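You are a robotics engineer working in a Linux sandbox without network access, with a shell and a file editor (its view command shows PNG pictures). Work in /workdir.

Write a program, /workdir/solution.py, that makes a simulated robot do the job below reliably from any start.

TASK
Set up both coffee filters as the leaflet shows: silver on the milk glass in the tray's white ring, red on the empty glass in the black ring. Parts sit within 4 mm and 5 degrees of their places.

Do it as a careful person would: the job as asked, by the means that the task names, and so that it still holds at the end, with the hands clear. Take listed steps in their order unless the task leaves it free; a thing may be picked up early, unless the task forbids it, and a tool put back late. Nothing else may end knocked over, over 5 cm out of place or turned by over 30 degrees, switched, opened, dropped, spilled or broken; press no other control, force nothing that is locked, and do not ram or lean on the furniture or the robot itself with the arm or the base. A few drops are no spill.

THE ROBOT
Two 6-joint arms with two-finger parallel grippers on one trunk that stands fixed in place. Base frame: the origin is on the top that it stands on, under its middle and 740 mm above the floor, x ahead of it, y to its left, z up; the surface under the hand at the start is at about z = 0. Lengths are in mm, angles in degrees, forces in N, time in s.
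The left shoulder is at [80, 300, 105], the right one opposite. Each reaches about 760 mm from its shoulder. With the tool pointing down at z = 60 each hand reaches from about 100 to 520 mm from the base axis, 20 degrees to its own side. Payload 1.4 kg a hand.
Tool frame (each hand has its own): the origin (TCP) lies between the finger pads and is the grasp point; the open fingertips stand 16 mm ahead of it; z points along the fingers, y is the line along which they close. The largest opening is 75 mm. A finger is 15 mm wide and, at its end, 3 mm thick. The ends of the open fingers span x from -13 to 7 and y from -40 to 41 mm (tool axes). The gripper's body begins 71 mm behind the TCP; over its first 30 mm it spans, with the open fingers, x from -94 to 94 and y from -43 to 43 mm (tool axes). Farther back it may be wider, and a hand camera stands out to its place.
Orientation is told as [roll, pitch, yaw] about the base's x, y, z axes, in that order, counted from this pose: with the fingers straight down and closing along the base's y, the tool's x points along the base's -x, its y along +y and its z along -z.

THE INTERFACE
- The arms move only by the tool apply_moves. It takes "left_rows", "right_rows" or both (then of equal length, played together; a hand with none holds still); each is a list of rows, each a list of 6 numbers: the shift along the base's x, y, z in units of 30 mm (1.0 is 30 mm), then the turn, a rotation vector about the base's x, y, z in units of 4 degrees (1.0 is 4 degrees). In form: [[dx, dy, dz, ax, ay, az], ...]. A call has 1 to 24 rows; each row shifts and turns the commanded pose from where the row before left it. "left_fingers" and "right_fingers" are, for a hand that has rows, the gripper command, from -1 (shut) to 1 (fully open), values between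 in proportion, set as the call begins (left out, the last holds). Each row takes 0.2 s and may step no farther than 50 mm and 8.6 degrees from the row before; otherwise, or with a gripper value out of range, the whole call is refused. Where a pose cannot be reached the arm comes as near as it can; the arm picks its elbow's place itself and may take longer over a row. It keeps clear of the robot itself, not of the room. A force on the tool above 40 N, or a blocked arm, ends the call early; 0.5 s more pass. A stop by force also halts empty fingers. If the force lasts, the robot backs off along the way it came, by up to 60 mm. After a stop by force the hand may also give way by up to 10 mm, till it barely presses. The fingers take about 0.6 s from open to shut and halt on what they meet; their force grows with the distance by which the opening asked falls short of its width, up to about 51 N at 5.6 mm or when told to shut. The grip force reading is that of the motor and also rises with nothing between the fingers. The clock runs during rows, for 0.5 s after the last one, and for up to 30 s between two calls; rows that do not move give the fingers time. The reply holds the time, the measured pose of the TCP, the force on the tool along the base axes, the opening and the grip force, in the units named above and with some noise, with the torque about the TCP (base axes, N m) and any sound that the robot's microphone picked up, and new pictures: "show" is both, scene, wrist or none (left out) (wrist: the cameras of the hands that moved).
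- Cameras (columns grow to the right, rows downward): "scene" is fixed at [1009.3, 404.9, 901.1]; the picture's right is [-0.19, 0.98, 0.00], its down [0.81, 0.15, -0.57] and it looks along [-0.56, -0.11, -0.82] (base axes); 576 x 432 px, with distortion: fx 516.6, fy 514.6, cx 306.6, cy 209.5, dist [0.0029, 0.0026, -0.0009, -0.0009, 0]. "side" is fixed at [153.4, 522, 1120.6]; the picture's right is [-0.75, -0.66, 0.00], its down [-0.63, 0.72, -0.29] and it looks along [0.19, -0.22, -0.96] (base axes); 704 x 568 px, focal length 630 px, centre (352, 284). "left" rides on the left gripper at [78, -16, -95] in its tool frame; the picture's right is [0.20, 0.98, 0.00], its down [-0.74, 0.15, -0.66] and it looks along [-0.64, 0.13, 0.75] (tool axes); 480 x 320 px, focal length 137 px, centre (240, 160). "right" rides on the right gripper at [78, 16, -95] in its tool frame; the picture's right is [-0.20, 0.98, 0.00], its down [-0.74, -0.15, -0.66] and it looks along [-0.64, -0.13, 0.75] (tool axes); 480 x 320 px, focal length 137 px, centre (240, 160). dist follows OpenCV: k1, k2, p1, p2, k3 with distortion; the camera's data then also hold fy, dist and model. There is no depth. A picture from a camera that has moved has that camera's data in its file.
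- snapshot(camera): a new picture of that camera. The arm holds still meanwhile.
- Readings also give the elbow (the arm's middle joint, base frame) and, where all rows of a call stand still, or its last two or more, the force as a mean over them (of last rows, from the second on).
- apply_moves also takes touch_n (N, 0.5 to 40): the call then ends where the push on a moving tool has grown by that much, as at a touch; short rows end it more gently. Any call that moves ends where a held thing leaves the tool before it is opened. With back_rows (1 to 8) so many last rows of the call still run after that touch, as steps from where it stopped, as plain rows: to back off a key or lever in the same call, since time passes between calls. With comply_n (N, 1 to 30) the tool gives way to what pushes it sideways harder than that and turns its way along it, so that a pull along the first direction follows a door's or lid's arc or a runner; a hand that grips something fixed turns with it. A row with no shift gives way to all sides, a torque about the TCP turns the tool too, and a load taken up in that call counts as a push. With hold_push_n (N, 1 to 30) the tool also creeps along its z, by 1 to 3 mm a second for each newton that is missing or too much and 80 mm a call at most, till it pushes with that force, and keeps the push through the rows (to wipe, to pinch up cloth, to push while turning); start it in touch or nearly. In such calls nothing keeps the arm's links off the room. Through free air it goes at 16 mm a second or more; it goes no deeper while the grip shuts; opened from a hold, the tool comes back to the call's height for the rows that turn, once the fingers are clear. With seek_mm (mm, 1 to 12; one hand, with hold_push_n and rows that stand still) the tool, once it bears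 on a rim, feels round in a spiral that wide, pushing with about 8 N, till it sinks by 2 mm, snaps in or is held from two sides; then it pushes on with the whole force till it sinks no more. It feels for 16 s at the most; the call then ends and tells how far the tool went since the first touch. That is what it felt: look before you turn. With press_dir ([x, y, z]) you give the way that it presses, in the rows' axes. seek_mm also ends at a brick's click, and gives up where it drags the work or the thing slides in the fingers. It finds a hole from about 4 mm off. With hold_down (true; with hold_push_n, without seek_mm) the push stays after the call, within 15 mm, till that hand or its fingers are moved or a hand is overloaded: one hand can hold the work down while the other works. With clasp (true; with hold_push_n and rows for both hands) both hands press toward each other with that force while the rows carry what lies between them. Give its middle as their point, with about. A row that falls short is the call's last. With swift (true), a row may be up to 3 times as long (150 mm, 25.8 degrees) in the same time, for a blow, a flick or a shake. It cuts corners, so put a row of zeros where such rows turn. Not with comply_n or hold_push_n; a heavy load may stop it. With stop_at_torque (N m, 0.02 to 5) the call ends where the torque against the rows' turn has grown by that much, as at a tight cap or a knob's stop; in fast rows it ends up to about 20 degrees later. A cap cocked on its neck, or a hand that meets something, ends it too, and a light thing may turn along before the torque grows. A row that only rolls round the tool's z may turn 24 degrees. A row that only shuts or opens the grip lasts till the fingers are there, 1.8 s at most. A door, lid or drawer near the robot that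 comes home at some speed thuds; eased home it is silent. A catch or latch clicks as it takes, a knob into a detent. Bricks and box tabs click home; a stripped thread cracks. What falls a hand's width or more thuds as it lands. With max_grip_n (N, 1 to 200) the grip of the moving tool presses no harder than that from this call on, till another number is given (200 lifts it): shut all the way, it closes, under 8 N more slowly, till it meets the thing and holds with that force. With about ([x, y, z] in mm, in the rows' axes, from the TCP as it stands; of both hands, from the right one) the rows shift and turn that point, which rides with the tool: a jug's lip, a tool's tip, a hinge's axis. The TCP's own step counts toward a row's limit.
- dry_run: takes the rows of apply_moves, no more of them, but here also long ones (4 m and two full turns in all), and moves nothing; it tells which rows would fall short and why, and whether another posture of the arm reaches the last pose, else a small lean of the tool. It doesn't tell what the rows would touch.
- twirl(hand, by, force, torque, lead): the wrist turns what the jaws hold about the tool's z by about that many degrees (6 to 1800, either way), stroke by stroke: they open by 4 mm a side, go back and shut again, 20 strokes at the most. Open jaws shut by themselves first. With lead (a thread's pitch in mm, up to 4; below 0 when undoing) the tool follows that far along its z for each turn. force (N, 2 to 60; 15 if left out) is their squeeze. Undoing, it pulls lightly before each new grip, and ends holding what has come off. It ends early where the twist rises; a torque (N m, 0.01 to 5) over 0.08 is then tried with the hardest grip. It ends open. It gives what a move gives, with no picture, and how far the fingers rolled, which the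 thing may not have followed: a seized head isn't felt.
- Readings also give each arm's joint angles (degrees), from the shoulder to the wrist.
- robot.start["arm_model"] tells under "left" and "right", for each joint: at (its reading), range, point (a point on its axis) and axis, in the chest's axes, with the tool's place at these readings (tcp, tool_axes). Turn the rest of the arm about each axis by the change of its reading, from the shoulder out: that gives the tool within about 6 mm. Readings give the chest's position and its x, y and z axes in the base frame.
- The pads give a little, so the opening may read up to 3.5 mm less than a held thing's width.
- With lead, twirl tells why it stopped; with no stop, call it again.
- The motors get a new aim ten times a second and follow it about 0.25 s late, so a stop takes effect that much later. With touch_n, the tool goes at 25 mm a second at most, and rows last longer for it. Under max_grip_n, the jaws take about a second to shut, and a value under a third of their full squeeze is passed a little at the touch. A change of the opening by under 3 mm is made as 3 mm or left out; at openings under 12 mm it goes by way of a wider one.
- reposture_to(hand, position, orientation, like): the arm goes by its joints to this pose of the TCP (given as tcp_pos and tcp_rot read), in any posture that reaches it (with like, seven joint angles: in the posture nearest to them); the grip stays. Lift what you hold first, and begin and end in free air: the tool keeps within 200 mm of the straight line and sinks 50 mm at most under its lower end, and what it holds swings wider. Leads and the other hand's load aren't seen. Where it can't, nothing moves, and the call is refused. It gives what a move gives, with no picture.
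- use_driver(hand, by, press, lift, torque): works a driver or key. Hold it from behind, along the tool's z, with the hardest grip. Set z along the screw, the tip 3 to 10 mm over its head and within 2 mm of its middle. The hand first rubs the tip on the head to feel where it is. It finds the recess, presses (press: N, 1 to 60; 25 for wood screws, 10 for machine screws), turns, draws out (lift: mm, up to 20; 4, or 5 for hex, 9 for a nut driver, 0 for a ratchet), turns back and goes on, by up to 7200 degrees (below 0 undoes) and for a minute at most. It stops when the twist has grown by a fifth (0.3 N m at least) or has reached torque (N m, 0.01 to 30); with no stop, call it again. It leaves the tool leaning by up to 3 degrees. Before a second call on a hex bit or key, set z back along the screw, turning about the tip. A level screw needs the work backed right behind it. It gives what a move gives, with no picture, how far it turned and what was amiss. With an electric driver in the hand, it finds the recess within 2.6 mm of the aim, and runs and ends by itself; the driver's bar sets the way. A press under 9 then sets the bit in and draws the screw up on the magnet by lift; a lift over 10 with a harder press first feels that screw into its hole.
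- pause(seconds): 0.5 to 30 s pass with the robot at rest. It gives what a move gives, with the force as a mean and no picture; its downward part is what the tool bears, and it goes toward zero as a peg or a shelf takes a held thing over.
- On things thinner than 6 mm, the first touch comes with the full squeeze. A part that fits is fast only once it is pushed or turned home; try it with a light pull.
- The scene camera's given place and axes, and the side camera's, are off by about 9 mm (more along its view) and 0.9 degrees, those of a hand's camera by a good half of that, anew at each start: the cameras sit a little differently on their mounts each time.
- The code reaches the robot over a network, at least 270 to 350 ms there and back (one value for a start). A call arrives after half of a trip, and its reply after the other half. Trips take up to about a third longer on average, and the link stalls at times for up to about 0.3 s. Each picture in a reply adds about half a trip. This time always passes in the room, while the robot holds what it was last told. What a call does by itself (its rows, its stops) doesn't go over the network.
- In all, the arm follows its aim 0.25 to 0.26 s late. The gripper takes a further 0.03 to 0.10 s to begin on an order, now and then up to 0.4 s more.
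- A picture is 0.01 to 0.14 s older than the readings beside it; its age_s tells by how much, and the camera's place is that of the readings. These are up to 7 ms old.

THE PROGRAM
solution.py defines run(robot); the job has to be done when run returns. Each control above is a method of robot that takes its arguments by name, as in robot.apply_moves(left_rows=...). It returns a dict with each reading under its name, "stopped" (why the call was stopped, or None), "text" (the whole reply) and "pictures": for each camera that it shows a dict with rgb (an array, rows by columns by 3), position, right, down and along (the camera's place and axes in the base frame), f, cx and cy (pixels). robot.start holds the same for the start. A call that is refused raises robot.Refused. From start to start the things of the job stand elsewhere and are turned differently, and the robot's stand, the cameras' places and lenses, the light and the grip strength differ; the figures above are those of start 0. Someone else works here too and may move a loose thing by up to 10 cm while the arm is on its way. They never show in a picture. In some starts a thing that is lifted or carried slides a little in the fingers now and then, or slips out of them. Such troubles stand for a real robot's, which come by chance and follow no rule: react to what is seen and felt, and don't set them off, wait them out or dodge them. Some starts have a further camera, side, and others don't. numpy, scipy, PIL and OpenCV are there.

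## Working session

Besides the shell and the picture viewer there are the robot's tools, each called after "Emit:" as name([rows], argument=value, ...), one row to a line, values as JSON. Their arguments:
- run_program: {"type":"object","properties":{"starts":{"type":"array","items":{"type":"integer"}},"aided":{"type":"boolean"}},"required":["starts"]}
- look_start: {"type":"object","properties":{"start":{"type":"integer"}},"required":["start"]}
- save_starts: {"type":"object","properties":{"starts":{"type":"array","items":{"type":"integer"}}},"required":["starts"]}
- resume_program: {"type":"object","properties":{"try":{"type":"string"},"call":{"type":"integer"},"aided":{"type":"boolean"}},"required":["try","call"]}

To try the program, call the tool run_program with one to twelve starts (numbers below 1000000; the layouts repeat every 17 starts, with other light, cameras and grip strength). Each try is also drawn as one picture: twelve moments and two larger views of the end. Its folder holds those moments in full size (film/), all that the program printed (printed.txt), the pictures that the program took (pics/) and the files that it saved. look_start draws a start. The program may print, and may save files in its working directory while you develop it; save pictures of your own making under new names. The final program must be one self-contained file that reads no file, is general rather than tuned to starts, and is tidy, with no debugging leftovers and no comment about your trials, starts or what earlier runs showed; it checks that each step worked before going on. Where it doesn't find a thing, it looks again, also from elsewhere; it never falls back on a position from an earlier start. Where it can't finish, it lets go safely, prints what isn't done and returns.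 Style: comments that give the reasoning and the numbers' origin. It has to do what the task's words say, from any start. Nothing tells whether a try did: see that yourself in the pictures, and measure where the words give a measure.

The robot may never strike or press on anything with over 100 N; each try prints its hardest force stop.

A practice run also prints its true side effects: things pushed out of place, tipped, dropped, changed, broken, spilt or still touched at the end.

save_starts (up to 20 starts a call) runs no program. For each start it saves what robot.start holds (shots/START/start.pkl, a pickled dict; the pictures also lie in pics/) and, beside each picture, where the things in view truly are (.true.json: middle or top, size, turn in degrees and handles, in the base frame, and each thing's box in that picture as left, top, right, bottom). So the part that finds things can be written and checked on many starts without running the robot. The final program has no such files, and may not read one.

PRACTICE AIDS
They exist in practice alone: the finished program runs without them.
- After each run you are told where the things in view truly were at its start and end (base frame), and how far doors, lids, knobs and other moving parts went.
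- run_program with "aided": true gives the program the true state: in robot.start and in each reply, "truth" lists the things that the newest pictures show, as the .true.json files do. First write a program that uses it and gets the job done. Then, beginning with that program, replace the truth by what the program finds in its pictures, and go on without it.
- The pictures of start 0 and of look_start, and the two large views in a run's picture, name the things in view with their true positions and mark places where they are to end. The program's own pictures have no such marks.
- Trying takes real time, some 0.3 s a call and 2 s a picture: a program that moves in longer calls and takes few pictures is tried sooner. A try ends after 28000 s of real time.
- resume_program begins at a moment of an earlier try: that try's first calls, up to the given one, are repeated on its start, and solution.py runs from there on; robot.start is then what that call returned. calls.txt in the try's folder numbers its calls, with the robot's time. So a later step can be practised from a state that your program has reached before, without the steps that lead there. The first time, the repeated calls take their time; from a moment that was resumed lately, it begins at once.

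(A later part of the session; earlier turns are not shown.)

```bash
cd /workdir; cat src/e_move.py src/f_plan.py
```

```text
# ---------------------------------------------------------------------------------------
# Moving.  The joints stick and stop short of their aim, so each aim leads by the friction.
# ---------------------------------------------------------------------------------------
class Setback(Exception):
    """A step did not go as planned; the job takes stock and tries it again."""


class Hands:
    def __init__(self, robot):
        self.robot, self.arms = robot, [Arm(name) for name in SIDE]
        self.read(robot.start)
        for arm in self.arms:
            arm.aim = arm.q

    def read(self, reply):
        for arm in self.arms:
            roll, pitch, yaw = reply[f'{arm.name}_tcp_rot']
            q = refined(arm.side, np.delete(reply[f'{arm.name}_joint angles'], 2),       # one angle is a dummy
                        reply[f'{arm.name}_tcp_pos'], turn(2, yaw) @ turn(1, pitch) @ turn(0, roll) @ DOWN)
            if arm.q is not None:
                arm.slack = np.clip(arm.slack - (q - arm.q) / 0.15, -1, 1)
            arm.q, arm.width = q, reply[f'{arm.name}_width']
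        self.time = reply['time_s']  # DEV

    def play(self, arm, aims, opening=None, look=False):
        """Sends joint aims as rows; returns the hand camera's view if asked for."""
        position, axes = forward(arm.side, np.vstack([arm.aim, aims]))[:2]
        turns = Rotation.from_matrix(axes[1:] @ np.swapaxes(axes[:-1], 1, 2)).as_rotvec(degrees=True)
        order = {f'{arm.name}_rows': np.c_[np.diff(position, axis=0) / 30, turns / 4].tolist()}
        if opening is not None:
            order[f'{arm.name}_fingers'] = float(np.clip(opening / 37.5 - 1, -1, 1))
        reply = self.robot.apply_moves(**order, show='wrist' if look else 'none')
        before = arm.q  # DEV
        self.read(reply)
        arm.aim = aims[-1]
        MOVES.append((self.time, arm.name, arm.held and arm.held.name, before, np.array(aims), arm.q, reply[f'{arm.name}_contact_force']))  # DEV
        if reply['stopped'] or 'out of reach' in reply['text']:
            arm.aim = arm.q                          # the robot goes on from where it got to
            raise Setback(reply['stopped'] or 'the arm could not reach its aim')
        return View(arm, reply['pictures'][arm.name]) if look else None

    def rest(self, arm, opening=None, look=False):
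        """Stands still, for a picture or while the fingers move."""
        return self.play(arm, [arm.aim] * (1 if opening is None else 4), opening, look)

    def glide(self, arm, goal, look=False, free=True):
        """Goes to these readings, easing in and out.  What each joint then misses teaches its
        friction, unless the move may end in touch with something."""
        start, pose = arm.q, forward(arm.side, np.linspace(arm.q, goal, 9))
        turned = Rotation.from_matrix(pose[1][1:] @ np.swapaxes(pose[1][:-1], 1, 2)).magnitude()
        # At most 32 mm and 6.5 degrees a row in the fastest part, well within what a row may do.
        rows = int(4 * np.pi * max(norm(np.diff(pose[0], axis=0)).max() / 32, np.degrees(turned).max() / 6.5)) + 3
        if rows > 21:
            self.glide(arm, (start + goal) / 2, free=free)
            return self.glide(arm, goal, look, free)
        way = np.sign(goal - start) * (np.abs(goal - start) > 0.05)
        eased = (1 - np.cos(np.pi * np.minimum(np.arange(1, rows + 3) / rows, 1))) / 2
        aims = start + np.outer(eased, goal - start) + arm.bias + way * arm.friction
        # The last aim lies in the middle of the dead band, where the joints do not creep on.
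        view = self.play(arm, [*aims, goal + arm.bias], look=look)
        log('   glide', arm.name, rows, 'miss', arm.q - goal, 'mm', forward(arm.side, arm.q)[0] - pose[0][-1])  # DEV
        if free:
            miss = np.clip(goal - arm.q, -1, 1) * (np.abs(goal - start) > 0.7)
            arm.bias = arm.bias + 0.35 * miss
            arm.friction = np.clip(arm.friction + 0.12 * miss * way, 0.2, 1.8)
        return view

    def line_up(self, arm, point, target, within):
        """Swings the wrist until the shoulder alone will bring the point to the target, and
        returns the readings for that.  An aim that is held for just one row moves a wrist joint
        by about 0.45 of what it has beyond the friction, and so in steps of 0.1 degrees."""
        wrist, urge = np.array([0, 0, 0, 1, 1, 0]), np.zeros(6)
        for _ in range(8):
            goal = arm.steered(arm.q, point, target)
            change, before = (goal - arm.q) * wrist, arm.q
            if norm(arm.point(goal - change, point) - arm.point(goal, point)) < within:
                break
            change = change * (np.abs(change) > 0.05)
            if np.abs(change).max() > 0.7:
                self.glide(arm, arm.q + change, free=False)
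                continue
            pulse = np.sign(change) * (1.1 * arm.friction + 0.2 + urge) + change / 0.5
            self.play(arm, before + arm.bias + [pulse, change, change])
            urge = (urge + 0.2) * ((arm.q - before) * change < 0.4 * change ** 2)     # it stuck: urge it on
            log('   pulse', change[3:5], 'did', arm.q - before)  # DEV
        goal = arm.steered(arm.q, point, target)
        return goal - (goal - arm.q) * wrist


# ---------------------------------------------------------------------------------------
# Planning the grips.  The hand comes from above with the fingers closing level; as the parts
# are round, it may take a part from one side and set it down from another.
# ---------------------------------------------------------------------------------------
def kind(pads, height, width, opening, seat, level, depth, play=0.0):
    """pads: the point between the pads that comes to lie at this height of the part, which has
    this width there; seat: what takes it, at which level above its own underside, how deep, and
    how far off its middle the part may well be aimed."""
    return SimpleNamespace(pads=np.array(pads, float), height=height, width=width, opening=opening,
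                           seat=seat, level=level, depth=depth, play=play)


# In the leaflet's order.  A saucer's collar is only 9 mm high, so the very tips take it.
KINDS = {'glass': kind((0, 0, 0), 66, 56, 75, 'ring', 0, 10),
         'saucer': kind((2, 0, 14), 14.2, 59, 75, 'glass', 75, 7, 0.4),
         'chamber': kind((0, 0, 0), 44, 50, 72, 'saucer', 8.7, 9.3, 1.0),
         'tamper': kind((1, 0, 10), 32, 12, 36, 'chamber', 16.4, 35.6),
         'lid': kind((1, 0, 10), 23, 14, 36, 'chamber', 45, 7)}
FILTERS = [{'ring': f'{ring} ring', 'glass': f'{filling} glass',
            **{part: f'{colour} {part}' for part in ('saucer', 'chamber', 'tamper', 'lid')}}
           for ring, filling, colour in (('white', 'milk', 'silver'), ('black', 'empty', 'red'))]
SWINGS = np.arange(-110, 111, 10.0)      # headings of the hand, from straight away from its foot
STEEP = 35                               # with more tilt the camera sees a seat too flat to aim by


def kind_of(name):
    return KINDS[name.split()[1]]


def gripped(name, axes):
    """How an upright part lies in the hand that takes it with these tool axes."""
    axis = axes.T @ UP
    return SimpleNamespace(name=name, axis=axis, place=kind_of(name).pads - kind_of(name).height * axis)


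def headed(arm, place, axes):
    """These tool axes, turned about the vertical to each of the headings round a place."""
    return turn(2, bearing(place - foot(arm.side)) + SWINGS - bearing(-axes[:, 0] + axes[:, 2])) @ axes


class Planner:
    def __init__(self, room):
        self.room, self.failures = room, []

    def best(self, arm, name, axes, held, place, depth, ignore):
        """The best heading at which the hand has the part at this place, or None.  A part comes
        straight down into a seat of that depth; on the table the hand comes in aslant."""
        axes = headed(arm, place, axes)
        tcp = place - apply(axes, held.place)
        away = (depth + 25) * UP + 0 * tcp if depth else 55 * unit(UP - axes[..., 2])
        if depth and name.endswith('saucer'):        # it would hide the glass from straight above
            away = away + 26 * unit((axes[..., 2] - axes[..., 0]) * [1, 1, 0])
        q = arm.joints_for(tcp + np.multiply.outer([0, 0.5, 1], away), axes)
        usable = np.flatnonzero(in_range(q).all(0))
        if not len(usable):
            return None
        q, part = q[:, usable], kind_of(name)
        opening = min(part.opening, part.width + 12) if depth else part.opening
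        gaps = np.minimum(self.room.clearance(arm, q, opening, None, ignore)[0].min(0),
                          self.room.clearance(arm, q[1:], part.width, held, ignore)[0].min(0))
        costs = np.where(gaps > 3, 40 / np.maximum(gaps, 3), np.inf) + (SWINGS[usable] / 50) ** 2
        for failed_arm, failed in self.failures:           # a second try comes from another side
            costs += 4 * (failed_arm is arm) * (np.abs(q[0] - failed).max(1) < 12)
        i = np.argmin(costs)
        if np.isfinite(costs[i]):
            return SimpleNamespace(arm=arm, axes=axes[usable[i]], at=q[0, i], hover=q[2, i], cost=costs[i], gap=gaps[i])
        return None

    def picks(self, arm, mark, ignore):
        """The ways in which an arm can take a part, by tilt.  For small parts at the very end of
        the reach the camera would touch the table, unless the hand is rolled to lift it."""
        found = []
        for roll in (0, 8, 16, 24, 32):
            for tilt in np.arange(5, 76, 5) if roll == 0 else np.arange(55, 76, 2.5):
                axes = attitude(0, tilt, roll * arm.side)
                pick = self.best(arm, mark.name, axes, gripped(mark.name, axes), mark.place, 0, ignore)
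                if pick:
                    pick.tilt, pick.roll, pick.held = tilt, roll, gripped(mark.name, axes)
                    pick.cost += abs(tilt - 10) / 8
                    found.append(pick)
            if found or kind_of(mark.name).width > 20:
                break
        return found

    def free_spots(self, name, views):
        """Places that the pictures show to be bare table, with room for the part and a hand."""
        spots = box_corners(np.arange(100, 701, 25), np.arange(-750, 751, 25), [0])
        spots = spots[self.room.distance(spots) > SHAPES[name].radius + 30]
        around = spots[:, None] + circle(SHAPES[name].radius + 25, 0, np.arange(0, 360, 45))
        table, seen = np.zeros((2, *around.shape[:2]))
        for view in views:
            pixels = view.pixels(around)
            shown = sample(view.open, pixels) * (norm(around - view.eye) < 600)
            table, seen = table + shown * likeness(sample(view.tint, pixels), 'table'), seen + shown
        return spots[(table > 0.5 * np.maximum(seen, 1)).all(1)]

    def pick(self, arms, mark, seat, stack):
        """The best way to take a part: if possible, one that goes on straight to its seat."""
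        picks = [pick for arm in arms for pick in self.picks(arm, mark, stack if mark.level else [mark.name])]
        if not picks:
            raise Setback(f'no arm can take the {mark.name}')
        for pick in picks:
            put = self.seat(pick.arm, pick.axes, pick.held, seat, stack)
            pick.cost += put.cost if put else 100
        return min(picks, key=lambda pick: pick.cost)

    def seat(self, arm, axes, held, place, stack):
        if -axes[2, 2] < np.cos(np.radians(STEEP + 3)):
            return None
        return self.best(arm, held.name, axes, held, place, kind_of(held.name).depth, stack)

    def stage(self, arm, axes, server, views):
        """Where to set down what the arm holds, so that the server can take it well: about
        330 mm ahead of its foot, with room all round."""
        spots = self.free_spots(arm.held.name, views)
        out = spots - foot(server.side)
        rank = (np.abs(norm(out) - 330) + 3 * np.maximum(np.abs(bearing(out) + 15 * server.side) - 45, 0)
                - 1.5 * np.minimum(self.room.distance(spots), 110))
        for spot in spots[np.argsort(rank)]:
            put = self.best(arm, arm.held.name, axes, arm.held, spot, 0, ())
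            if put and self.room.distance(arm.camera(put.at)[0]) > 35:
                return put, spot
        raise Setback(f'there is no room to set the {arm.held.name} down')

    def vantages(self, arm, points, count, view, chance):
        """Poses from which the camera sees most of the points, close and from different sides.
        The view tells which part of the picture the hand takes up."""
        centre, size = points.mean(0), 600
        tcp = centre + chance.uniform([-1, -1, 0], 1, (size, 3)) * [260, 260, 180] * chance.uniform(0.2, 1, (size, 1))
        tcp[:, 2] = np.maximum(tcp[:, 2] + 35, 120)
        heading = bearing(tcp - foot(arm.side)) + chance.uniform(-75, 75, size)
        q = arm.joints_for(tcp, attitude(heading, chance.uniform(0, 50, size)))
        q = q[in_range(q)]
        q = q[self.room.clearance(arm, q, arm.width)[0] > 20] if len(q) else q
        if not len(q):
            return []
        eyes, lenses = arm.camera(q)
        rays = points - eyes[:, None]
        seen = rays @ np.swapaxes(lenses, 1, 2)
        shown = sample(view.open, seen[..., :2] / np.maximum(seen[..., 2:], 1) * view.f + view.centre)
        steep = np.clip(-unit(rays)[..., 2], 0, 0.7)
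        merits, poses = shown.mean(1) * (shown * steep / np.maximum(norm(rays), 140)).mean(1), []
        while len(poses) < count and merits.max() > 0:
            poses.append(q[np.argmax(merits)])
            sides = unit((centre - eyes) * [1, 1, 0])
            merits = merits * np.minimum(1 - sides @ sides[np.argmax(merits)], 0.6)
        return poses
```

```bash
cd /workdir; cat src/g_job.py
```

```text
# ---------------------------------------------------------------------------------------
# The job.
# ---------------------------------------------------------------------------------------
# Poses to look from: tilt, distance from the foot, height, outward azimuth, swing of the hand.
# The first ones are tucked in and turned inward, since the wall may be close by on the outside.
TUCKED_VIEWS = [(0, 190, 150, -20, 0), (0, 215, 150, -25, 50), (0, 215, 150, -45, -50), (0, 205, 150, -72, 0),
                (25, 235, 230, -70, 0), (25, 235, 230, -25, 0)]
WIDE_VIEWS = [(25, 290, 232, -55, 12), (30, 480, 200, -40, 0), (30, 480, 200, -10, 0), (30, 480, 200, 15, 0),
              (30, 480, 200, 42, 0), (25, 290, 232, 26, 12), (25, 290, 232, -6, -12), (0, 205, 150, 10, 0),
              (0, 230, 150, 35, -50), (0, 205, 150, 70, 0), (25, 290, 232, 58, 0)]


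def view_pose(arm, tilt, radius, height, azimuth, swing):
    position = foot(arm.side) + turn(2, arm.side * azimuth) @ [radius, 0, height]
    return inverse(arm.side, position, attitude(arm.side * (azimuth + swing), tilt))


def upright(arm):
    """The tool's axes, turned just enough to stand what it holds upright."""
    axes = arm.tool(arm.q)[1]
    return Rotation.align_vectors([UP], [axes @ arm.held.axis])[0].as_matrix() @ axes


class Job:
    def __init__(self, robot):
        self.hands, self.room = Hands(robot), Room()
        self.arms, self.marks, self.planner = self.hands.arms, self.room.marks, Planner(self.room)
        self.chance = np.random.default_rng(0)
        self.retired = []            # marks of places that things have left; they still calibrate
        self.covered = set()         # parts under or inside others, which can no longer be measured
        self.views, self.attempt = [], None

    # ----- getting about -----

    def travel(self, arm, goal, look=False):
        for other in self.arms:
            if other is not arm and np.abs(other.q - self.room.parking[other]).max() > 3:
                self.park(other)
        route = self.room.route(arm, goal, self.chance)
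        if route is None:
            raise Setback('no clear way')
        log('   route', arm.name, len(route))  # DEV
        for q in route[:-1]:
            self.hands.glide(arm, q)
        return self.hands.glide(arm, goal, look)

    def park(self, arm):
        self.hands.play(arm, [arm.aim], SHUT)
        self.travel(arm, self.room.parking[arm])

    # ----- looking -----

    def set_mark(self, name, mark):
        if name in self.marks:
            self.retired.append(self.marks.pop(name))
        if mark:
            self.marks[name] = mark

    def observe(self, *views):
        """Measures every thing that shows, and refits the map and the arms' errors."""
        for view in views:
            view.place(view.arm.held).develop(view.arm.table)
            for name, mark in list(self.marks.items()):
                fit = None if name in self.covered else measure(view, mark)
                if fit:
                    mark.add(fit)
                elif mark.sunk is None and name in PARTS and norm(mark.place - view.eye) < 380:
                    self.follow(view, mark)
        adjust(self.arms, [*self.marks.values(), *self.retired], (5, 2.5))
        for view in views:
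            view.place(view.arm.held)
        return views[0]

    def follow(self, view, mark):
        """A part that does not show at its mark may have been moved and show plainly nearby."""
        others = [other for other in self.marks.values() if other is not mark]
        for place, score, share in view.guesses(mark.name, 1):
            if score > 0.68 and share > 0.75 and 8 < norm(place - mark.place) < 140 and has_room(mark.name, place, others):
                log('MOVED', mark.name, mark.place, place, score, share)  # DEV
                self.set_mark(mark.name, Mark(mark.name, place, 0))
                self.marks[mark.name].add(view.fit(mark.name, place))

    def look_from(self, arm, poses):
        """Views from those of the poses that are safe to go to."""
        views = []
        for q in poses:
            if in_range(q) and self.room.clearance(arm, q, arm.width)[0] > 20:
                try:
                    views.append(self.travel(arm, q, True).develop(arm.table))
                except Setback as setback:
                    log('look_from', setback)  # DEV
                    continue
        return views

    def survey(self):
        """Finds the leaflet and the wall from tucked poses, then everything else."""
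        for arm in self.arms:
            self.hands.play(arm, [arm.aim], SHUT)
            self.hands.glide(arm, view_pose(arm, 0, 190, 150, -arm.q[0], 0))
            self.hands.glide(arm, view_pose(arm, *TUCKED_VIEWS[0]))
        for arm in self.arms:
            views = [self.hands.glide(arm, view_pose(arm, *pose), True) for pose in TUCKED_VIEWS]
            arm.table = np.median([view.table_tint() for view in views], axis=0)
            self.views += [view.develop(arm.table) for view in views]
            self.room.parking[arm] = arm.q
        self.find_room()
        for arm in self.arms:
            # An idle arm waits above the height of a finished filter, as far out as the wall allows.
            for azimuth in range(-15, 61, 5):
                q = view_pose(arm, 25, 235, 230, azimuth, 0)
                if self.room.clearance(arm, q, SHUT)[0] < 30:
                    break
                self.room.parking[arm] = q
            self.hands.glide(arm, self.room.parking[arm])
        for arm in self.arms:
            self.views += self.look_from(arm, [view_pose(arm, *pose) for pose in WIDE_VIEWS])
        self.find_room()
        self.take_stock(self.views, list(SHAPES))
        log('survey', len(self.views), self.room.leaflet, self.room.wall, {n: round(m.score, 2) for n, m in self.marks.items()})  # DEV

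    def find_room(self):
        first_calibration(self.arms, self.views)
        self.room.leaflet = find_leaflet([view.place() for view in self.views])[0]
        sheet = leaflet_points((-215, 215), (0, 300)) @ turn(2, self.room.leaflet[2]).T + self.room.leaflet * [1, 1, 0]
        for view in self.views:
            view.cover(sheet)
        self.room.wall = find_wall(self.views, self.room.leaflet)
        for view in self.views:
            view.place()

    def take_stock(self, views, names):
        """Gives new marks to those of the named things that the views show."""
        found = identify(views, names, [mark for name, mark in self.marks.items() if name not in names])
        for name, mark in found.items():
            self.set_mark(name, mark)
        for tolerances in ((5, 2.5, 2.5), (2.5, 2.5)):
            for mark in found.values():
                mark.sightings = []
                for fit in filter(None, (measure(view, mark) for view in views)):
                    mark.add(fit)
            adjust(self.arms, [*self.marks.values(), *self.retired], tolerances)
            for view in views:
                view.place()
        return found

    def look_at(self, arm, points, count):
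        """Views of these points from different sides."""
        view = self.hands.rest(arm, look=True).develop(arm.table)
        return [view] + self.look_from(arm, self.planner.vantages(arm, points, count, view, self.chance))

    def search(self, name):
        """Looks for a thing that has no mark: round its last place first, then all over the table."""
        names = list(RINGS) if name in RINGS else [name]
        last = [mark.place * [1, 1, 0] for mark in self.retired if mark.name == name][-1:]
        for centre in last + list(self.chance.permutation(box_corners((200, 500), (-550, -200, 200, 550), [0]))):
            arm = min(self.arms, key=lambda arm: norm(centre - foot(arm.side)))
            self.hands.rest(arm, SHUT)
            views = self.look_at(arm, centre + box_corners(*[np.arange(-100, 101, 50)] * 2, [20]), 3)
            self.observe(*views)
            found = self.take_stock(views, names)
            log('SEARCH', name, centre, len(views), {n: (m.place, m.score) for n, m in found.items()})  # DEV
            if name in found:
                return
        raise Setback(f'the {name} does not show anywhere')

    def lose(self, name):
        """Gives up a thing's mark, so that it is searched for."""
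        if self.marks[name].sunk is None:
            self.set_mark(name, None)
        raise Setback(f'the {name} is not where it was')

    def locate(self, view, mark, reach=3.0):
        """Where a thing lies by this close view, in which the arm's errors cancel; None if not there."""
        fit = measure(view, mark, reach, 0.35)
        SHOTS.append(('locate', view, mark.name, fit.place if fit else mark.place, fit.axis if fit else UP, view.open.copy()))  # DEV
        if not fit:
            log('  locate', mark.name, mark.place, None)  # DEV
            return None
        # A thing that has been nudged shows it plainly across the line of sight.
        spread = 0.7 + norm(np.cross(fit.middle - mark.middle, unit(mark.middle - view.eye))) / 2
        place = fused([fit], mark.middle, (spread, spread, 0.4)) - mark.shape.middle * UP
        log('  locate', mark.name, mark.place, fit.middle - mark.middle, fit.quality, fit.share, '->', place - mark.place)  # DEV
        return place

    def track(self, view, sunk=0):
        """Follows the held part, which may slide down or swivel between the pads.  Returns by how
        many mm it has changed its pose."""
        arm, held = view.arm, view.arm.held
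        part, height = kind_of(held.name), SHAPES[held.name].middle
        if arm.width < 3:
            raise Setback(f'the {held.name} has slipped out')
        view.place().develop(arm.table)
        axis, bias, pads = view.axes @ held.axis, view.axes @ held.bias, view.tcp + view.axes @ part.pads
        middle, closing = view.tcp + view.axes @ held.place + height * axis, view.axes[:, 1]
        shifts = box_corners((-3, 0, 3), (-1, 0, 1), np.arange(-18, 9)) @ np.array([np.cross(closing, UP), closing, UP])
        fit = view.best_pose(held.name, middle + bias, axis, sunk, shifts, np.outer(np.arange(-24, 25, 3), closing), pads)
        SHOTS.append(('track', view, held.name, fit.place, fit.axis, view.open.copy()))  # DEV
        swivel, before = Rotation.align_vectors([fit.axis], [axis])[0], middle
        if fit.quality > 0.4 and swivel.magnitude() > np.radians(1.5):
            axis, middle = fit.axis, pads + swivel.apply(middle - pads)
        slide = norm(np.cross(fit.middle - bias - middle, unit(middle - view.eye)))
        if fit.quality > 0.4 and slide > 0.6:
            middle = fused([fit], middle + bias, np.array([0.25, 0.25, 2]) * slide) - bias
        change = norm(middle - before) + 25 * norm(axis - view.axes @ held.axis)
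        log('  track', held.name, 'w', arm.width, (fit.middle - bias - before) @ view.lens.T, 'lean', swivel.as_rotvec(degrees=True) @ view.axes, fit.quality, fit.share, '->', middle - before if change > 0.01 else 0)  # DEV
        held.place, held.axis = (middle - height * axis - view.tcp) @ view.axes, axis @ view.axes
        view.place(held)
        return change

    # ----- taking and setting down -----

    def lower(self, arm, point, target, within):
        """The last few millimetres, by the shoulder alone: its error is only in height.  Returns
        how far above the target the point has stayed."""
        for _ in range(2):
            self.hands.glide(arm, self.hands.line_up(arm, point, target, within), free=False)
            short = (arm.point(arm.q, point) - target)[2]
            if short < 1.2:
                break
        log('  lowered', arm.point(arm.q, point) - target)  # DEV
        return short

    def rise(self, arm, height):
        self.hands.glide(arm, arm.raised(arm.q, np.zeros(3), height), free=False)

    def take(self, pick, mark):
        arm, name, part = pick.arm, mark.name, kind_of(mark.name)
        self.travel(arm, pick.hover)
        known = dict(self.marks)
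        view = self.observe(self.hands.rest(arm, part.opening, True))
        if self.marks != known:
            return                                   # something has been moved: plan anew
        place = self.locate(view, mark, 8)
        if place is None:
            self.lose(name)
        self.attempt = arm, pick.at
        q = arm.joints_for(place - pick.axes @ pick.held.place, pick.axes)
        view = self.hands.glide(arm, arm.raised(q if in_range(q) else pick.at, part.pads, 7), True)
        place = self.locate(self.observe(view), mark)
        if place is None or self.marks.get(name) is not mark:
            raise Setback(f'the {name} does not show between the fingers')
        self.lower(arm, part.pads, place + part.height * UP, 1.0)
        view = self.hands.rest(arm, 0, True).develop(arm.table)
        log('  shut', arm.width)  # DEV
        if not part.width - 5 < arm.width < part.width + 4:
            self.hands.rest(arm, min(part.opening, arm.width + 24))
            raise Setback(f'the fingers missed the {name}')
        # The part has not been lifted yet, so its height is known: that tells how it lies in the hand.
        fit = view.fit(name, view.best_near(name, place, 4, 0)[0], sunk=0)
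        middle = fused([fit], place + mark.shape.middle * UP, (1.0, 1.0, 0.3))
        SHOTS.append(('shut', view, name, fit.place, fit.axis, view.open.copy()))  # DEV
        arm.held = SimpleNamespace(name=name, place=(middle - mark.shape.middle * UP - view.tcp) @ view.axes,
                                   axis=UP @ view.axes, bias=(fit.middle - middle) @ view.axes, axes=pick.axes)
        log('  held', arm.held.place - pick.held.place, 'bias', arm.held.bias, fit.quality, fit.share)  # DEV
        self.set_mark(name, None)
        self.rise(arm, 12 + (mark.sunk or 0))
        self.track(self.hands.glide(arm, pick.hover, True))

    def let_go(self, arm, hover):
        """Opens just enough, and rises straight out from round the part."""
        part = kind_of(arm.held.name)
        arm.held = None
        self.hands.rest(arm, min(part.opening, part.width + 12))
        self.rise(arm, 15)
        self.hands.glide(arm, hover)

    def set_on_table(self, arm, server):
        name = arm.held.name
        put, spot = self.planner.stage(arm, upright(arm), server, self.views)
        log('STAGE', name, spot, put.gap, put.at)  # DEV
        self.track(self.travel(arm, put.hover, True))
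        q = arm.joints_for(spot - put.axes @ arm.held.place, put.axes)
        self.track(self.hands.glide(arm, arm.raised(q if in_range(q) else put.at, arm.held.place, 10), True))
        self.lower(arm, arm.held.place, arm.point(arm.q, arm.held.place) * [1, 1, 0] - 0.5 * UP, 5)
        self.set_mark(name, Mark(name, arm.point(arm.q, arm.held.place) * [1, 1, 0], 0))
        self.let_go(arm, put.hover)
        self.observe(*self.look_at(arm, self.marks[name].middle + circle(35, 0, np.arange(0, 360, 45)), 2))

    def set_in_seat(self, arm, put, base, ring):
        name, part = arm.held.name, kind_of(arm.held.name)
        # Aim a little toward the ring's axis, so that the errors do not add up along the stack.
        inward = (ring.place - base.place) * [1, 1, 0]
        offset = part.level * UP + unit(inward) * min(norm(inward), part.play)
        view = self.travel(arm, put.hover, True)
        if self.track(view) > 2:
            return                                   # it lies differently in the hand now: plan anew
        place = self.locate(self.observe(view), base, 8)
        if place is None:
            self.lose(base.name)
        self.attempt, seat, point = (arm, put.at), place + offset, arm.held.place
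        q = arm.joints_for(seat - put.axes @ point, put.axes)
        q = arm.steered(q if in_range(q) else put.at, point, seat + part.depth * UP)
        view = self.hands.glide(arm, arm.raised(q, point, 13), True)
        for _ in range(4):
            if self.track(view) > 6:
                raise Setback(f'the {name} has shifted in the hand')
            place = None if name.endswith('saucer') else self.locate(view, base)
            seat, before = seat if place is None else place + offset, arm.q
            self.hands.line_up(arm, arm.held.place, seat + part.depth * UP, 0.4)
            if np.abs(arm.q - before).max() < 0.25:
                break
            view = self.hands.rest(arm, look=True)
        for height in np.linspace(-0.5, part.depth - 4, int(part.depth / 7.5) + 1)[::-1]:
            short = self.lower(arm, arm.held.place, seat + height * UP, 0.6)
            sunk = part.depth - height
            if short > 3.5 or sunk < 12 and self.track(self.hands.rest(arm, look=True), sunk) > 3:
                raise Setback(f'the {name} has met the rim of the {base.name}')
        level = base.level + part.level
        self.set_mark(name, Mark(name, arm.point(arm.q, arm.held.place) * [1, 1, 0] + level * UP, level, min(part.depth, 20)))
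        self.covered |= {base.name, name}
        self.let_go(arm, put.hover)

    def inspect(self, arm, mark, base, ring):
        """Whether a part sits in its seat, by views from several sides."""
        views = self.look_at(arm, mark.middle + circle(mark.shape.radius + 8, 0, np.arange(0, 360, 45)), 2)
        self.observe(*views)
        leans, fits = box_corners(*[np.arange(-12, 13, 4)] * 2, [0]), []
        for view in views:
            across = unit(np.cross(mark.middle - view.eye, UP))
            shifts = box_corners(np.arange(-6, 7), [0], np.arange(-6, 14)) @ np.array([across, across, UP])
            fit = view.best_pose(mark.name, mark.middle, UP, mark.sunk, shifts, leans, mark.middle)
            SHOTS.append(('inspect', view, mark.name, fit.place, fit.axis, view.open.copy()))  # DEV
            log('  inspect', fit.middle - mark.middle, np.degrees(fit.axis[:2]), fit.quality, fit.share)  # DEV
            if fit.quality > 0.45 and fit.share > 0.5:
                fits.append(fit)
        place = fused(fits, mark.middle, (5, 5, 3)) - mark.shape.middle * UP
        lean = np.degrees(norm(np.mean([fit.axis[:2] for fit in fits], axis=0))) if fits else 90
        log('PLACED', mark.name, 'base', place - base.place, 'ring', place - ring.place, 'high', place[2] - mark.level, 'lean', lean, len(fits))  # DEV
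        top = base if mark.name.endswith('tamper') else mark
        top = Mark(top.name, top.place, top.level, top.sunk)
        self.set_mark(top.name, top)
        self.covered.remove(top.name)
        self.observe(*views)
        return True

    def mount(self, parts, step):
        """Brings one part into its seat.  Each pass does the one thing that the state calls for."""
        name, part = parts[step], KINDS[step]
        for _ in range(16):
            self.attempt = None
            holder = next((arm for arm in self.arms if arm.held), None)
            mark, base, ring = (self.marks.get(key) for key in (name, parts[part.seat], parts['ring']))
            stack = ['tray'] + [other.name for other in map(self.marks.get, parts.values()) if other and other.level]
            try:
                if holder:
                    put = base and self.planner.seat(holder, upright(holder), holder.held, base.place + part.level * UP, stack)
                    if put:
                        self.set_in_seat(holder, put, base, ring)
                        if not holder.held and self.inspect(holder, self.marks[name], base, ring):
                            return True
                    else:
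                        self.set_on_table(holder, min(self.arms, key=lambda arm: norm((base or holder).place - foot(arm.side))) if base else holder)
                elif not base or not mark:
                    self.search(name if base else parts[part.seat])
                else:
                    pick = self.planner.pick(self.arms, mark, base.place + part.level * UP, stack)
                    log('MOUNT', name, self.hands.time, pick.arm.name, 'tilt', pick.tilt, pick.roll, 'gap', pick.gap, pick.cost, pick.at)  # DEV
                    self.take(pick, mark)
            except Setback as setback:
                print(f'{name}: {setback}')
                log('SETBACK', name, self.hands.time, setback)  # DEV
                self.recover()
        return False

    def recover(self):
        """Draws the hand back out of whatever it was doing."""
        if self.attempt:
            self.planner.failures.append(self.attempt)
            self.rise(self.attempt[0], 40)
        for arm in self.arms:
            if arm.held and arm.width < 3:
                self.retired.append(Mark(arm.held.name, arm.point(arm.q, arm.held.place), 0))
                arm.held = None


def run(robot):
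    job = Job(robot)
    JOBS.append(job)  # DEV
    job.survey()
    for step in KINDS:
        for parts in FILTERS:
            if not job.mount(parts, step):
                print('not done:', parts[step])
                return
    for arm in job.arms:
        job.park(arm)
```

```bash
cd /workdir; cat dev/main.py dev/show.py dev/o.sh dev/lib.py dev/plan_all.py; ls runs
```

```text
"""dev entry: runs src sections with logging and records all calls"""
import glob,pickle,time,traceback,sys
SRC=''.join(open(f).read() for f in sorted(glob.glob('/workdir/src/[a-z]_*.py')))
def load(out,src=SRC,fn='all.py'):
    import numpy as np
    np.set_printoptions(precision=2,suppress=True,linewidth=250,legacy='1.25')
    def log(*a): print(*[round(float(x),2) if isinstance(x,(float,np.floating)) else x for x in a],file=out,flush=True)
    G=dict(log=log,MOVES=[],SHOTS=[],JOBS=[],__name__='sol');open(fn,'w').write(src);exec(compile(src,fn,'exec'),G);return G
class Rec:
    def __init__(s,r): s._r=r;s.start=r.start;s.Refused=r.Refused;s.calls=[('start',{},r.start)]
    def __getattr__(s,n):
        def f(**k):
            r=getattr(s._r,n)(**k);s.calls.append((n,k,r));return r
        return f
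def dump(G):
    import numpy as np,cv2
    pickle.dump(G['MOVES'],open('moves.pkl','wb'))
    S=[]
    for tag,v,n,place,axis,mask in G['SHOTS']:
        F=G['frame_about'](axis);P,_=G['SHAPES'][n].outline((v.eye-place)@F,48)
        S.append((tag,n,v.rgb,mask>.5,v.pixels(place+P@F.T)))
    pickle.dump(S,open('shots.pkl','wb'))
def run(robot):
    out=open('out.txt','w');G=load(out);r=Rec(robot);t=time.process_time()
    try: G['run'](r)
    except Exception: traceback.print_exc(file=out);print(traceback.format_exc()[-400:])
    finally:
        print('cpu',time.process_time()-t,file=out,flush=True);pickle.dump(r.calls,open('calls.pkl','wb'));dump(G)
"""python3 dev/show.py RUN i j k | a:b   -> tmp/m.png with crops of the logged shots"""
import sys,pickle,glob,cv2,numpy as np
run=glob.glob(f'/workdir/runs/{sys.argv[1]}*')[0];S=pickle.load(open(run+'/shots.pkl','rb'))
if len(sys.argv)==2: print(' '.join(f'{i}:{t[0][:2]}-{t[1].split()[0][0]}{t[1].split()[1][:2]}' for i,t in enumerate(S)));sys.exit()
I=[]
for a in sys.argv[2:]: I+=list(range(*map(int,a.split(':')))) if ':' in a else [int(a)]
ims=[];k=3 if len(I)<=9 else 2
for i in I:
    if i>=len(S):break
    tag,n,rgb,mask,u=S[i];im=rgb[:,:,::-1].copy();im[~mask]=im[~mask]*.75+np.uint8([50,0,0])
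    c=np.clip(np.median(u,0),[75,65],[405,255]).astype(int);o=c-[75,65]
    im=cv2.resize(im[o[1]:o[1]+130,o[0]:o[0]+150],None,fx=k,fy=k,interpolation=cv2.INTER_CUBIC)
    for a in (u-o+.5)*k-.5:cv2.circle(im,(int(a[0]*16),int(a[1]*16)),8,(0,255,255),-1,cv2.LINE_AA,shift=4)
    im=im[::-1,::-1].copy();cv2.putText(im,f'{i} {tag} {n}',(4,14),0,.45,(255,0,255),1,cv2.LINE_AA);ims.append(im)
cols=3 if k==3 else 5;ims+=[0*ims[0]]*(-len(ims)%cols);cv2.imwrite('/workdir/tmp/m.png',np.vstack([np.hstack(ims[i:i+cols]) for i in range(0,len(ims),cols)]))
#!/bin/bash
# dev/o.sh RUN [from-pattern [to-pattern]] : log without motion lines
f=$(ls -d /workdir/runs/$1*|head -1)/out.txt
if [ -n "$2" ]; then sed -n "/$2/,/${3:-zzzz}/p" $f; else cat $f; fi | grep -v "^   [a-z]" | sed -E 's/array//g; s/([0-9]\.[0-9][0-9])[0-9]+/\1/g' | tr -s ' ' | cut -c1-200
import glob,sys,pickle,time
exec(compile(''.join(open(f).read() for f in sorted(glob.glob('/workdir/src/[a-z]_*.py'))),'/workdir/tmp/all.py','exec'))
open('/workdir/tmp/all.py','w').write(''.join(open(f).read() for f in sorted(glob.glob('/workdir/src/[a-z]_*.py'))))
np.set_printoptions(precision=2,suppress=True,linewidth=200)
def rpy(r): return turn(2,r[2])@turn(1,r[1])@turn(0,r[0])@DOWN
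def truth_places(truth):
    O={}
    for t in truth:
        n=t['name'].replace(' filter','');c=np.array(t['centre'][:2]+[0.])
        if n=='coffee tray':
            u=turn(2,t['yaw'])[:,0];O['white ring']=c-u*62+UP*TRAY_FLOOR;O['black ring']=c+u*62+UP*TRAY_FLOOR
        elif n!='leaflet':O[n]=c
    return O
def old_views(run):
    L=pickle.load(open(f'/workdir/runs/{run}/log.pkl','rb'));arms={h:Arm(h) for h in SIDE};V=[];T={}
    for tag,k,r in L:
        for t in r.get('truth',[]) or []:T.setdefault(t['name'],t)
        if tag!='view' or r.get('stopped'):continue
        for h,p in r.get('pictures',{}).items():
            a=arms[h];a.q=inverse(a.side,np.array(r[h+'_tcp_pos']),rpy(r[h+'_tcp_rot']));a.aim=inverse(a.side,*k['cmd'][h]);a.width=r[h+'_width']
            V.append(View(a,p))
    for a in arms.values():
        a.table=np.median([v.table_tint() for v in V if v.arm is a],axis=0)
    return arms,[v.develop(v.arm.table) for v in V],T
def draw(v,items,scale=2,mask=True):
    im=v.rgb[:,:,::-1].copy()
    if mask: im[v.open<.5]=im[v.open<.5]//2+np.uint8([60,0,0])
    im=cv2.resize(im,None,fx=scale,fy=scale,interpolation=cv2.INTER_CUBIC);lab=[]
    for n,place,axis,text in items:
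        F=frame_about(axis);P,_=SHAPES[n].outline((v.eye-place)@F,48);u=(v.pixels(place+P@F.T)+.5)*scale-.5
        for a in u.clip(-999,9999):cv2.circle(im,(int(a[0]*16),int(a[1]*16)),8,(0,255,255),-1,cv2.LINE_AA,shift=4)
        lab.append((u.mean(0),text))
    im=im[::-1,::-1].copy()
    for u,t in lab:cv2.putText(im,t,(int(im.shape[1]-u[0]),int(im.shape[0]-u[1]+25)),0,.4,(255,0,255),1,cv2.LINE_AA)
    return im
def sheet(ims,cols,fn='/workdir/tmp/m.png'):
    ims=list(ims)+[0*ims[0]]*(-len(ims)%cols);cv2.imwrite(fn,np.vstack([np.hstack(ims[i:i+cols]) for i in range(0,len(ims),cols)]))
def align(A,B):
    "2-D rigid map A->B"
    A=np.array(A)[:,:2];B=np.array(B)[:,:2];w=np.ones(len(A))
    for _ in range(10):
        a=np.average(A,0,w);b=np.average(B,0,w);H=((A-a)*w[:,None]).T@(B-b);t=np.arctan2(H[0,1]-H[1,0],H[0,0]+H[1,1]);R=turn(2,np.degrees(t))
        f=lambda X:(np.asarray(X,float)-np.r_[a,0])@R.T+np.r_[b,0]
        w=1/(1+(norm(f(np.c_[A,0*w])[:,:2]-B)/3)**2)
    return f
def calibrated(s):
    arms,V,T=old_views(f'006_start{s}');e,M,kept=pickle.load(open(f'/workdir/tmp/cal{s}.pkl','rb'));O=truth_places(T.values())
    for h in arms:arms[h].errors=e[h]
    for v,k in zip(V,kept):v.place();v.kept=k
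    return arms,V,T,M,align([O[n] for n in M],list(M.values()))
def lines(im,v,polys,scale,col=(0,255,255)):
    for P in polys:
        P=np.array(P,float);P=np.vstack([np.linspace(a,b,12) for a,b in zip(P,np.roll(P,-1,0))]);P=P[(P-v.eye)@v.lens[2]>10]
        u=np.array(im.shape[1::-1])-(v.pixels(P)+.5)*scale
        for a in u.clip(-999,9999):cv2.circle(im,(int(a[0]*16),int(a[1]*16)),12,col,-1,cv2.LINE_AA,shift=4)
    return im
import sys;sys.path.insert(0,'/workdir/dev')
import main,time,pickle
G=main.load(sys.stdout,fn='/workdir/tmp/all.py');globals().update(G)
exec(open('/workdir/dev/lib.py').read().split('\n',4)[4])
import json
def world(s):
    T={}
    for c in ('scene','side','left','right'):
        try: j=json.load(open(f'/workdir/shots/{s}/pics/000_{c}.true.json'))['things']
        except Exception: continue
        for t in j: T.setdefault(t['name'],t)
    O=truth_places(T.values());room=Room();arms=[Arm(h) for h in SIDE]
    for a in arms:a.errors=a.errors*0;room.parking[a]=view_pose(a,25,235,230,30,0);a.q=room.parking[a];a.width=8
    for n,p in O.items():room.marks[n]=Mark(n,p,level_of(n))
    if 'leaflet' in T:room.leaflet=np.r_[T['leaflet']['centre'][:2],T['leaflet']['yaw']+90]
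    return room,arms
for s in range(17):
    room,arms=world(s);P=Planner(room);P.free_spots=lambda n,v:(lambda S:S[room.distance(S,[n])>SHAPES[n].radius+30])(box_corners(np.arange(100,701,25),np.arange(-750,751,25),[0]));out=[];t=time.time()
    for step,part in KINDS.items():
        for parts in FILTERS:
            n=parts[step];o=n[0]+n.split()[1][:2]
            for k in range(3):
                base=room.marks[parts[part.seat]];stack=[m for m in parts.values() if room.marks[m].level>0]+['tray'];seat=base.place+part.level*UP
                try:pick,put,spot=P.transfer(arms,room.marks[n],seat,stack,[])
                except Setback as e:o+=' FAIL';spot=None;break
                a=pick.arm;a.q=room.parking[a];r1=room.route(a,pick.hover,np.random.default_rng(0));m=room.marks.pop(n);a.q=pick.hover;a.held=pick.held;r2=room.route(a,put.hover,np.random.default_rng(0));a.held=None
                o+=f' {a.name[0]}{pick.tilt:.0f}'+(f'r{pick.roll}' if pick.roll else '')+(f'g{min(pick.gap,put.gap):.0f}' if min(pick.gap,put.gap)<8 else '')+('!1' if r1 is None else '')+('!2' if r2 is None else '')
                if spot is None:break
                room.marks[n]=Mark(n,spot,0)
            room.marks[n]=Mark(n,seat,seat[2],part.depth);out.append(o)
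    print(s,'|'.join(out),round(time.time()-t))
002_start0
003_start14
003_start6
004_start14
004_start6
004_start9
005_start6
006_start0
006_start1
006_start2
006_start3
006_start4
006_start5
006_start6
006_start7
006_start8
007_start6
008_start6
008_start7
009_start6
010_start6
011_start6
011_start7
```

```bash
cd /workdir; python3 dev/show.py 011_start6; python3 dev/show.py 011_start6 87 88 89 92 94 96 101 103 105
```

```text
0:lo-mgl 1:lo-mgl 2:sh-mgl 3:lo-mgl 4:lo-mgl 5:sh-mgl 6:tr-mgl 7:tr-mgl 8:lo-wri 9:tr-mgl 10:lo-wri 11:tr-mgl 12:tr-mgl 13:in-mgl 14:in-mgl 15:in-mgl 16:lo-egl 17:lo-egl 18:sh-egl 19:tr-egl 20:tr-egl 21:lo-bri 22:tr-egl 23:lo-bri 24:tr-egl 25:lo-bri 26:tr-egl 27:tr-egl 28:in-egl 29:in-egl 30:in-egl 31:lo-ssa 32:lo-ssa 33:sh-ssa 34:tr-ssa 35:tr-ssa 36:tr-ssa 37:lo-mgl 38:tr-ssa 39:tr-ssa 40:tr-ssa 41:in-ssa 42:in-ssa 43:in-ssa 44:lo-rsa 45:lo-rsa 46:sh-rsa 47:tr-rsa 48:tr-rsa 49:lo-egl 50:tr-rsa 51:tr-rsa 52:in-rsa 53:in-rsa 54:in-rsa 55:lo-sch 56:lo-sch 57:sh-sch 58:tr-sch 59:lo-sch 60:lo-sch 61:sh-sch 62:tr-sch 63:tr-sch 64:lo-ssa 65:tr-sch 66:lo-ssa 67:tr-sch 68:lo-ssa 69:tr-sch 70:tr-sch 71:in-sch 72:in-sch 73:in-sch 74:lo-rch 75:lo-rch 76:sh-rch 77:tr-rch 78:tr-rch 79:lo-rsa 80:tr-rch 81:lo-rsa 82:tr-rch 83:tr-rch 84:in-rch 85:in-rch 86:in-rch 87:lo-sta 88:lo-sta 89:sh-sta 90:tr-sta 91:tr-sta 92:lo-sch 93:tr-sta 94:lo-sch 95:tr-sta 96:lo-sch 97:tr-sta 98:tr-sta 99:tr-sta 100:tr-sta 101:lo-sch 102:tr-sta 103:lo-sch 104:tr-sta 105:lo-sch 106:tr-sta 107:tr-sta 108:lo-sch 109:tr-sta 110:lo-sch 111:tr-sta 112:lo-sch 113:tr-sta 114:tr-sta 115:lo-sch 116:tr-sta 117:lo-sch 118:tr-sta 119:lo-sch 120:tr-sta 121:lo-sch 122:tr-sta 123:tr-sta 124:tr-sta 125:lo-sch 126:tr-sta 127:lo-sch 128:tr-sta 129:lo-sch 130:tr-sta 131:lo-sch 132:tr-sta 133:lo-sch 134:tr-sta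 135:lo-sch 136:tr-sta 137:tr-sta 138:tr-sta
```

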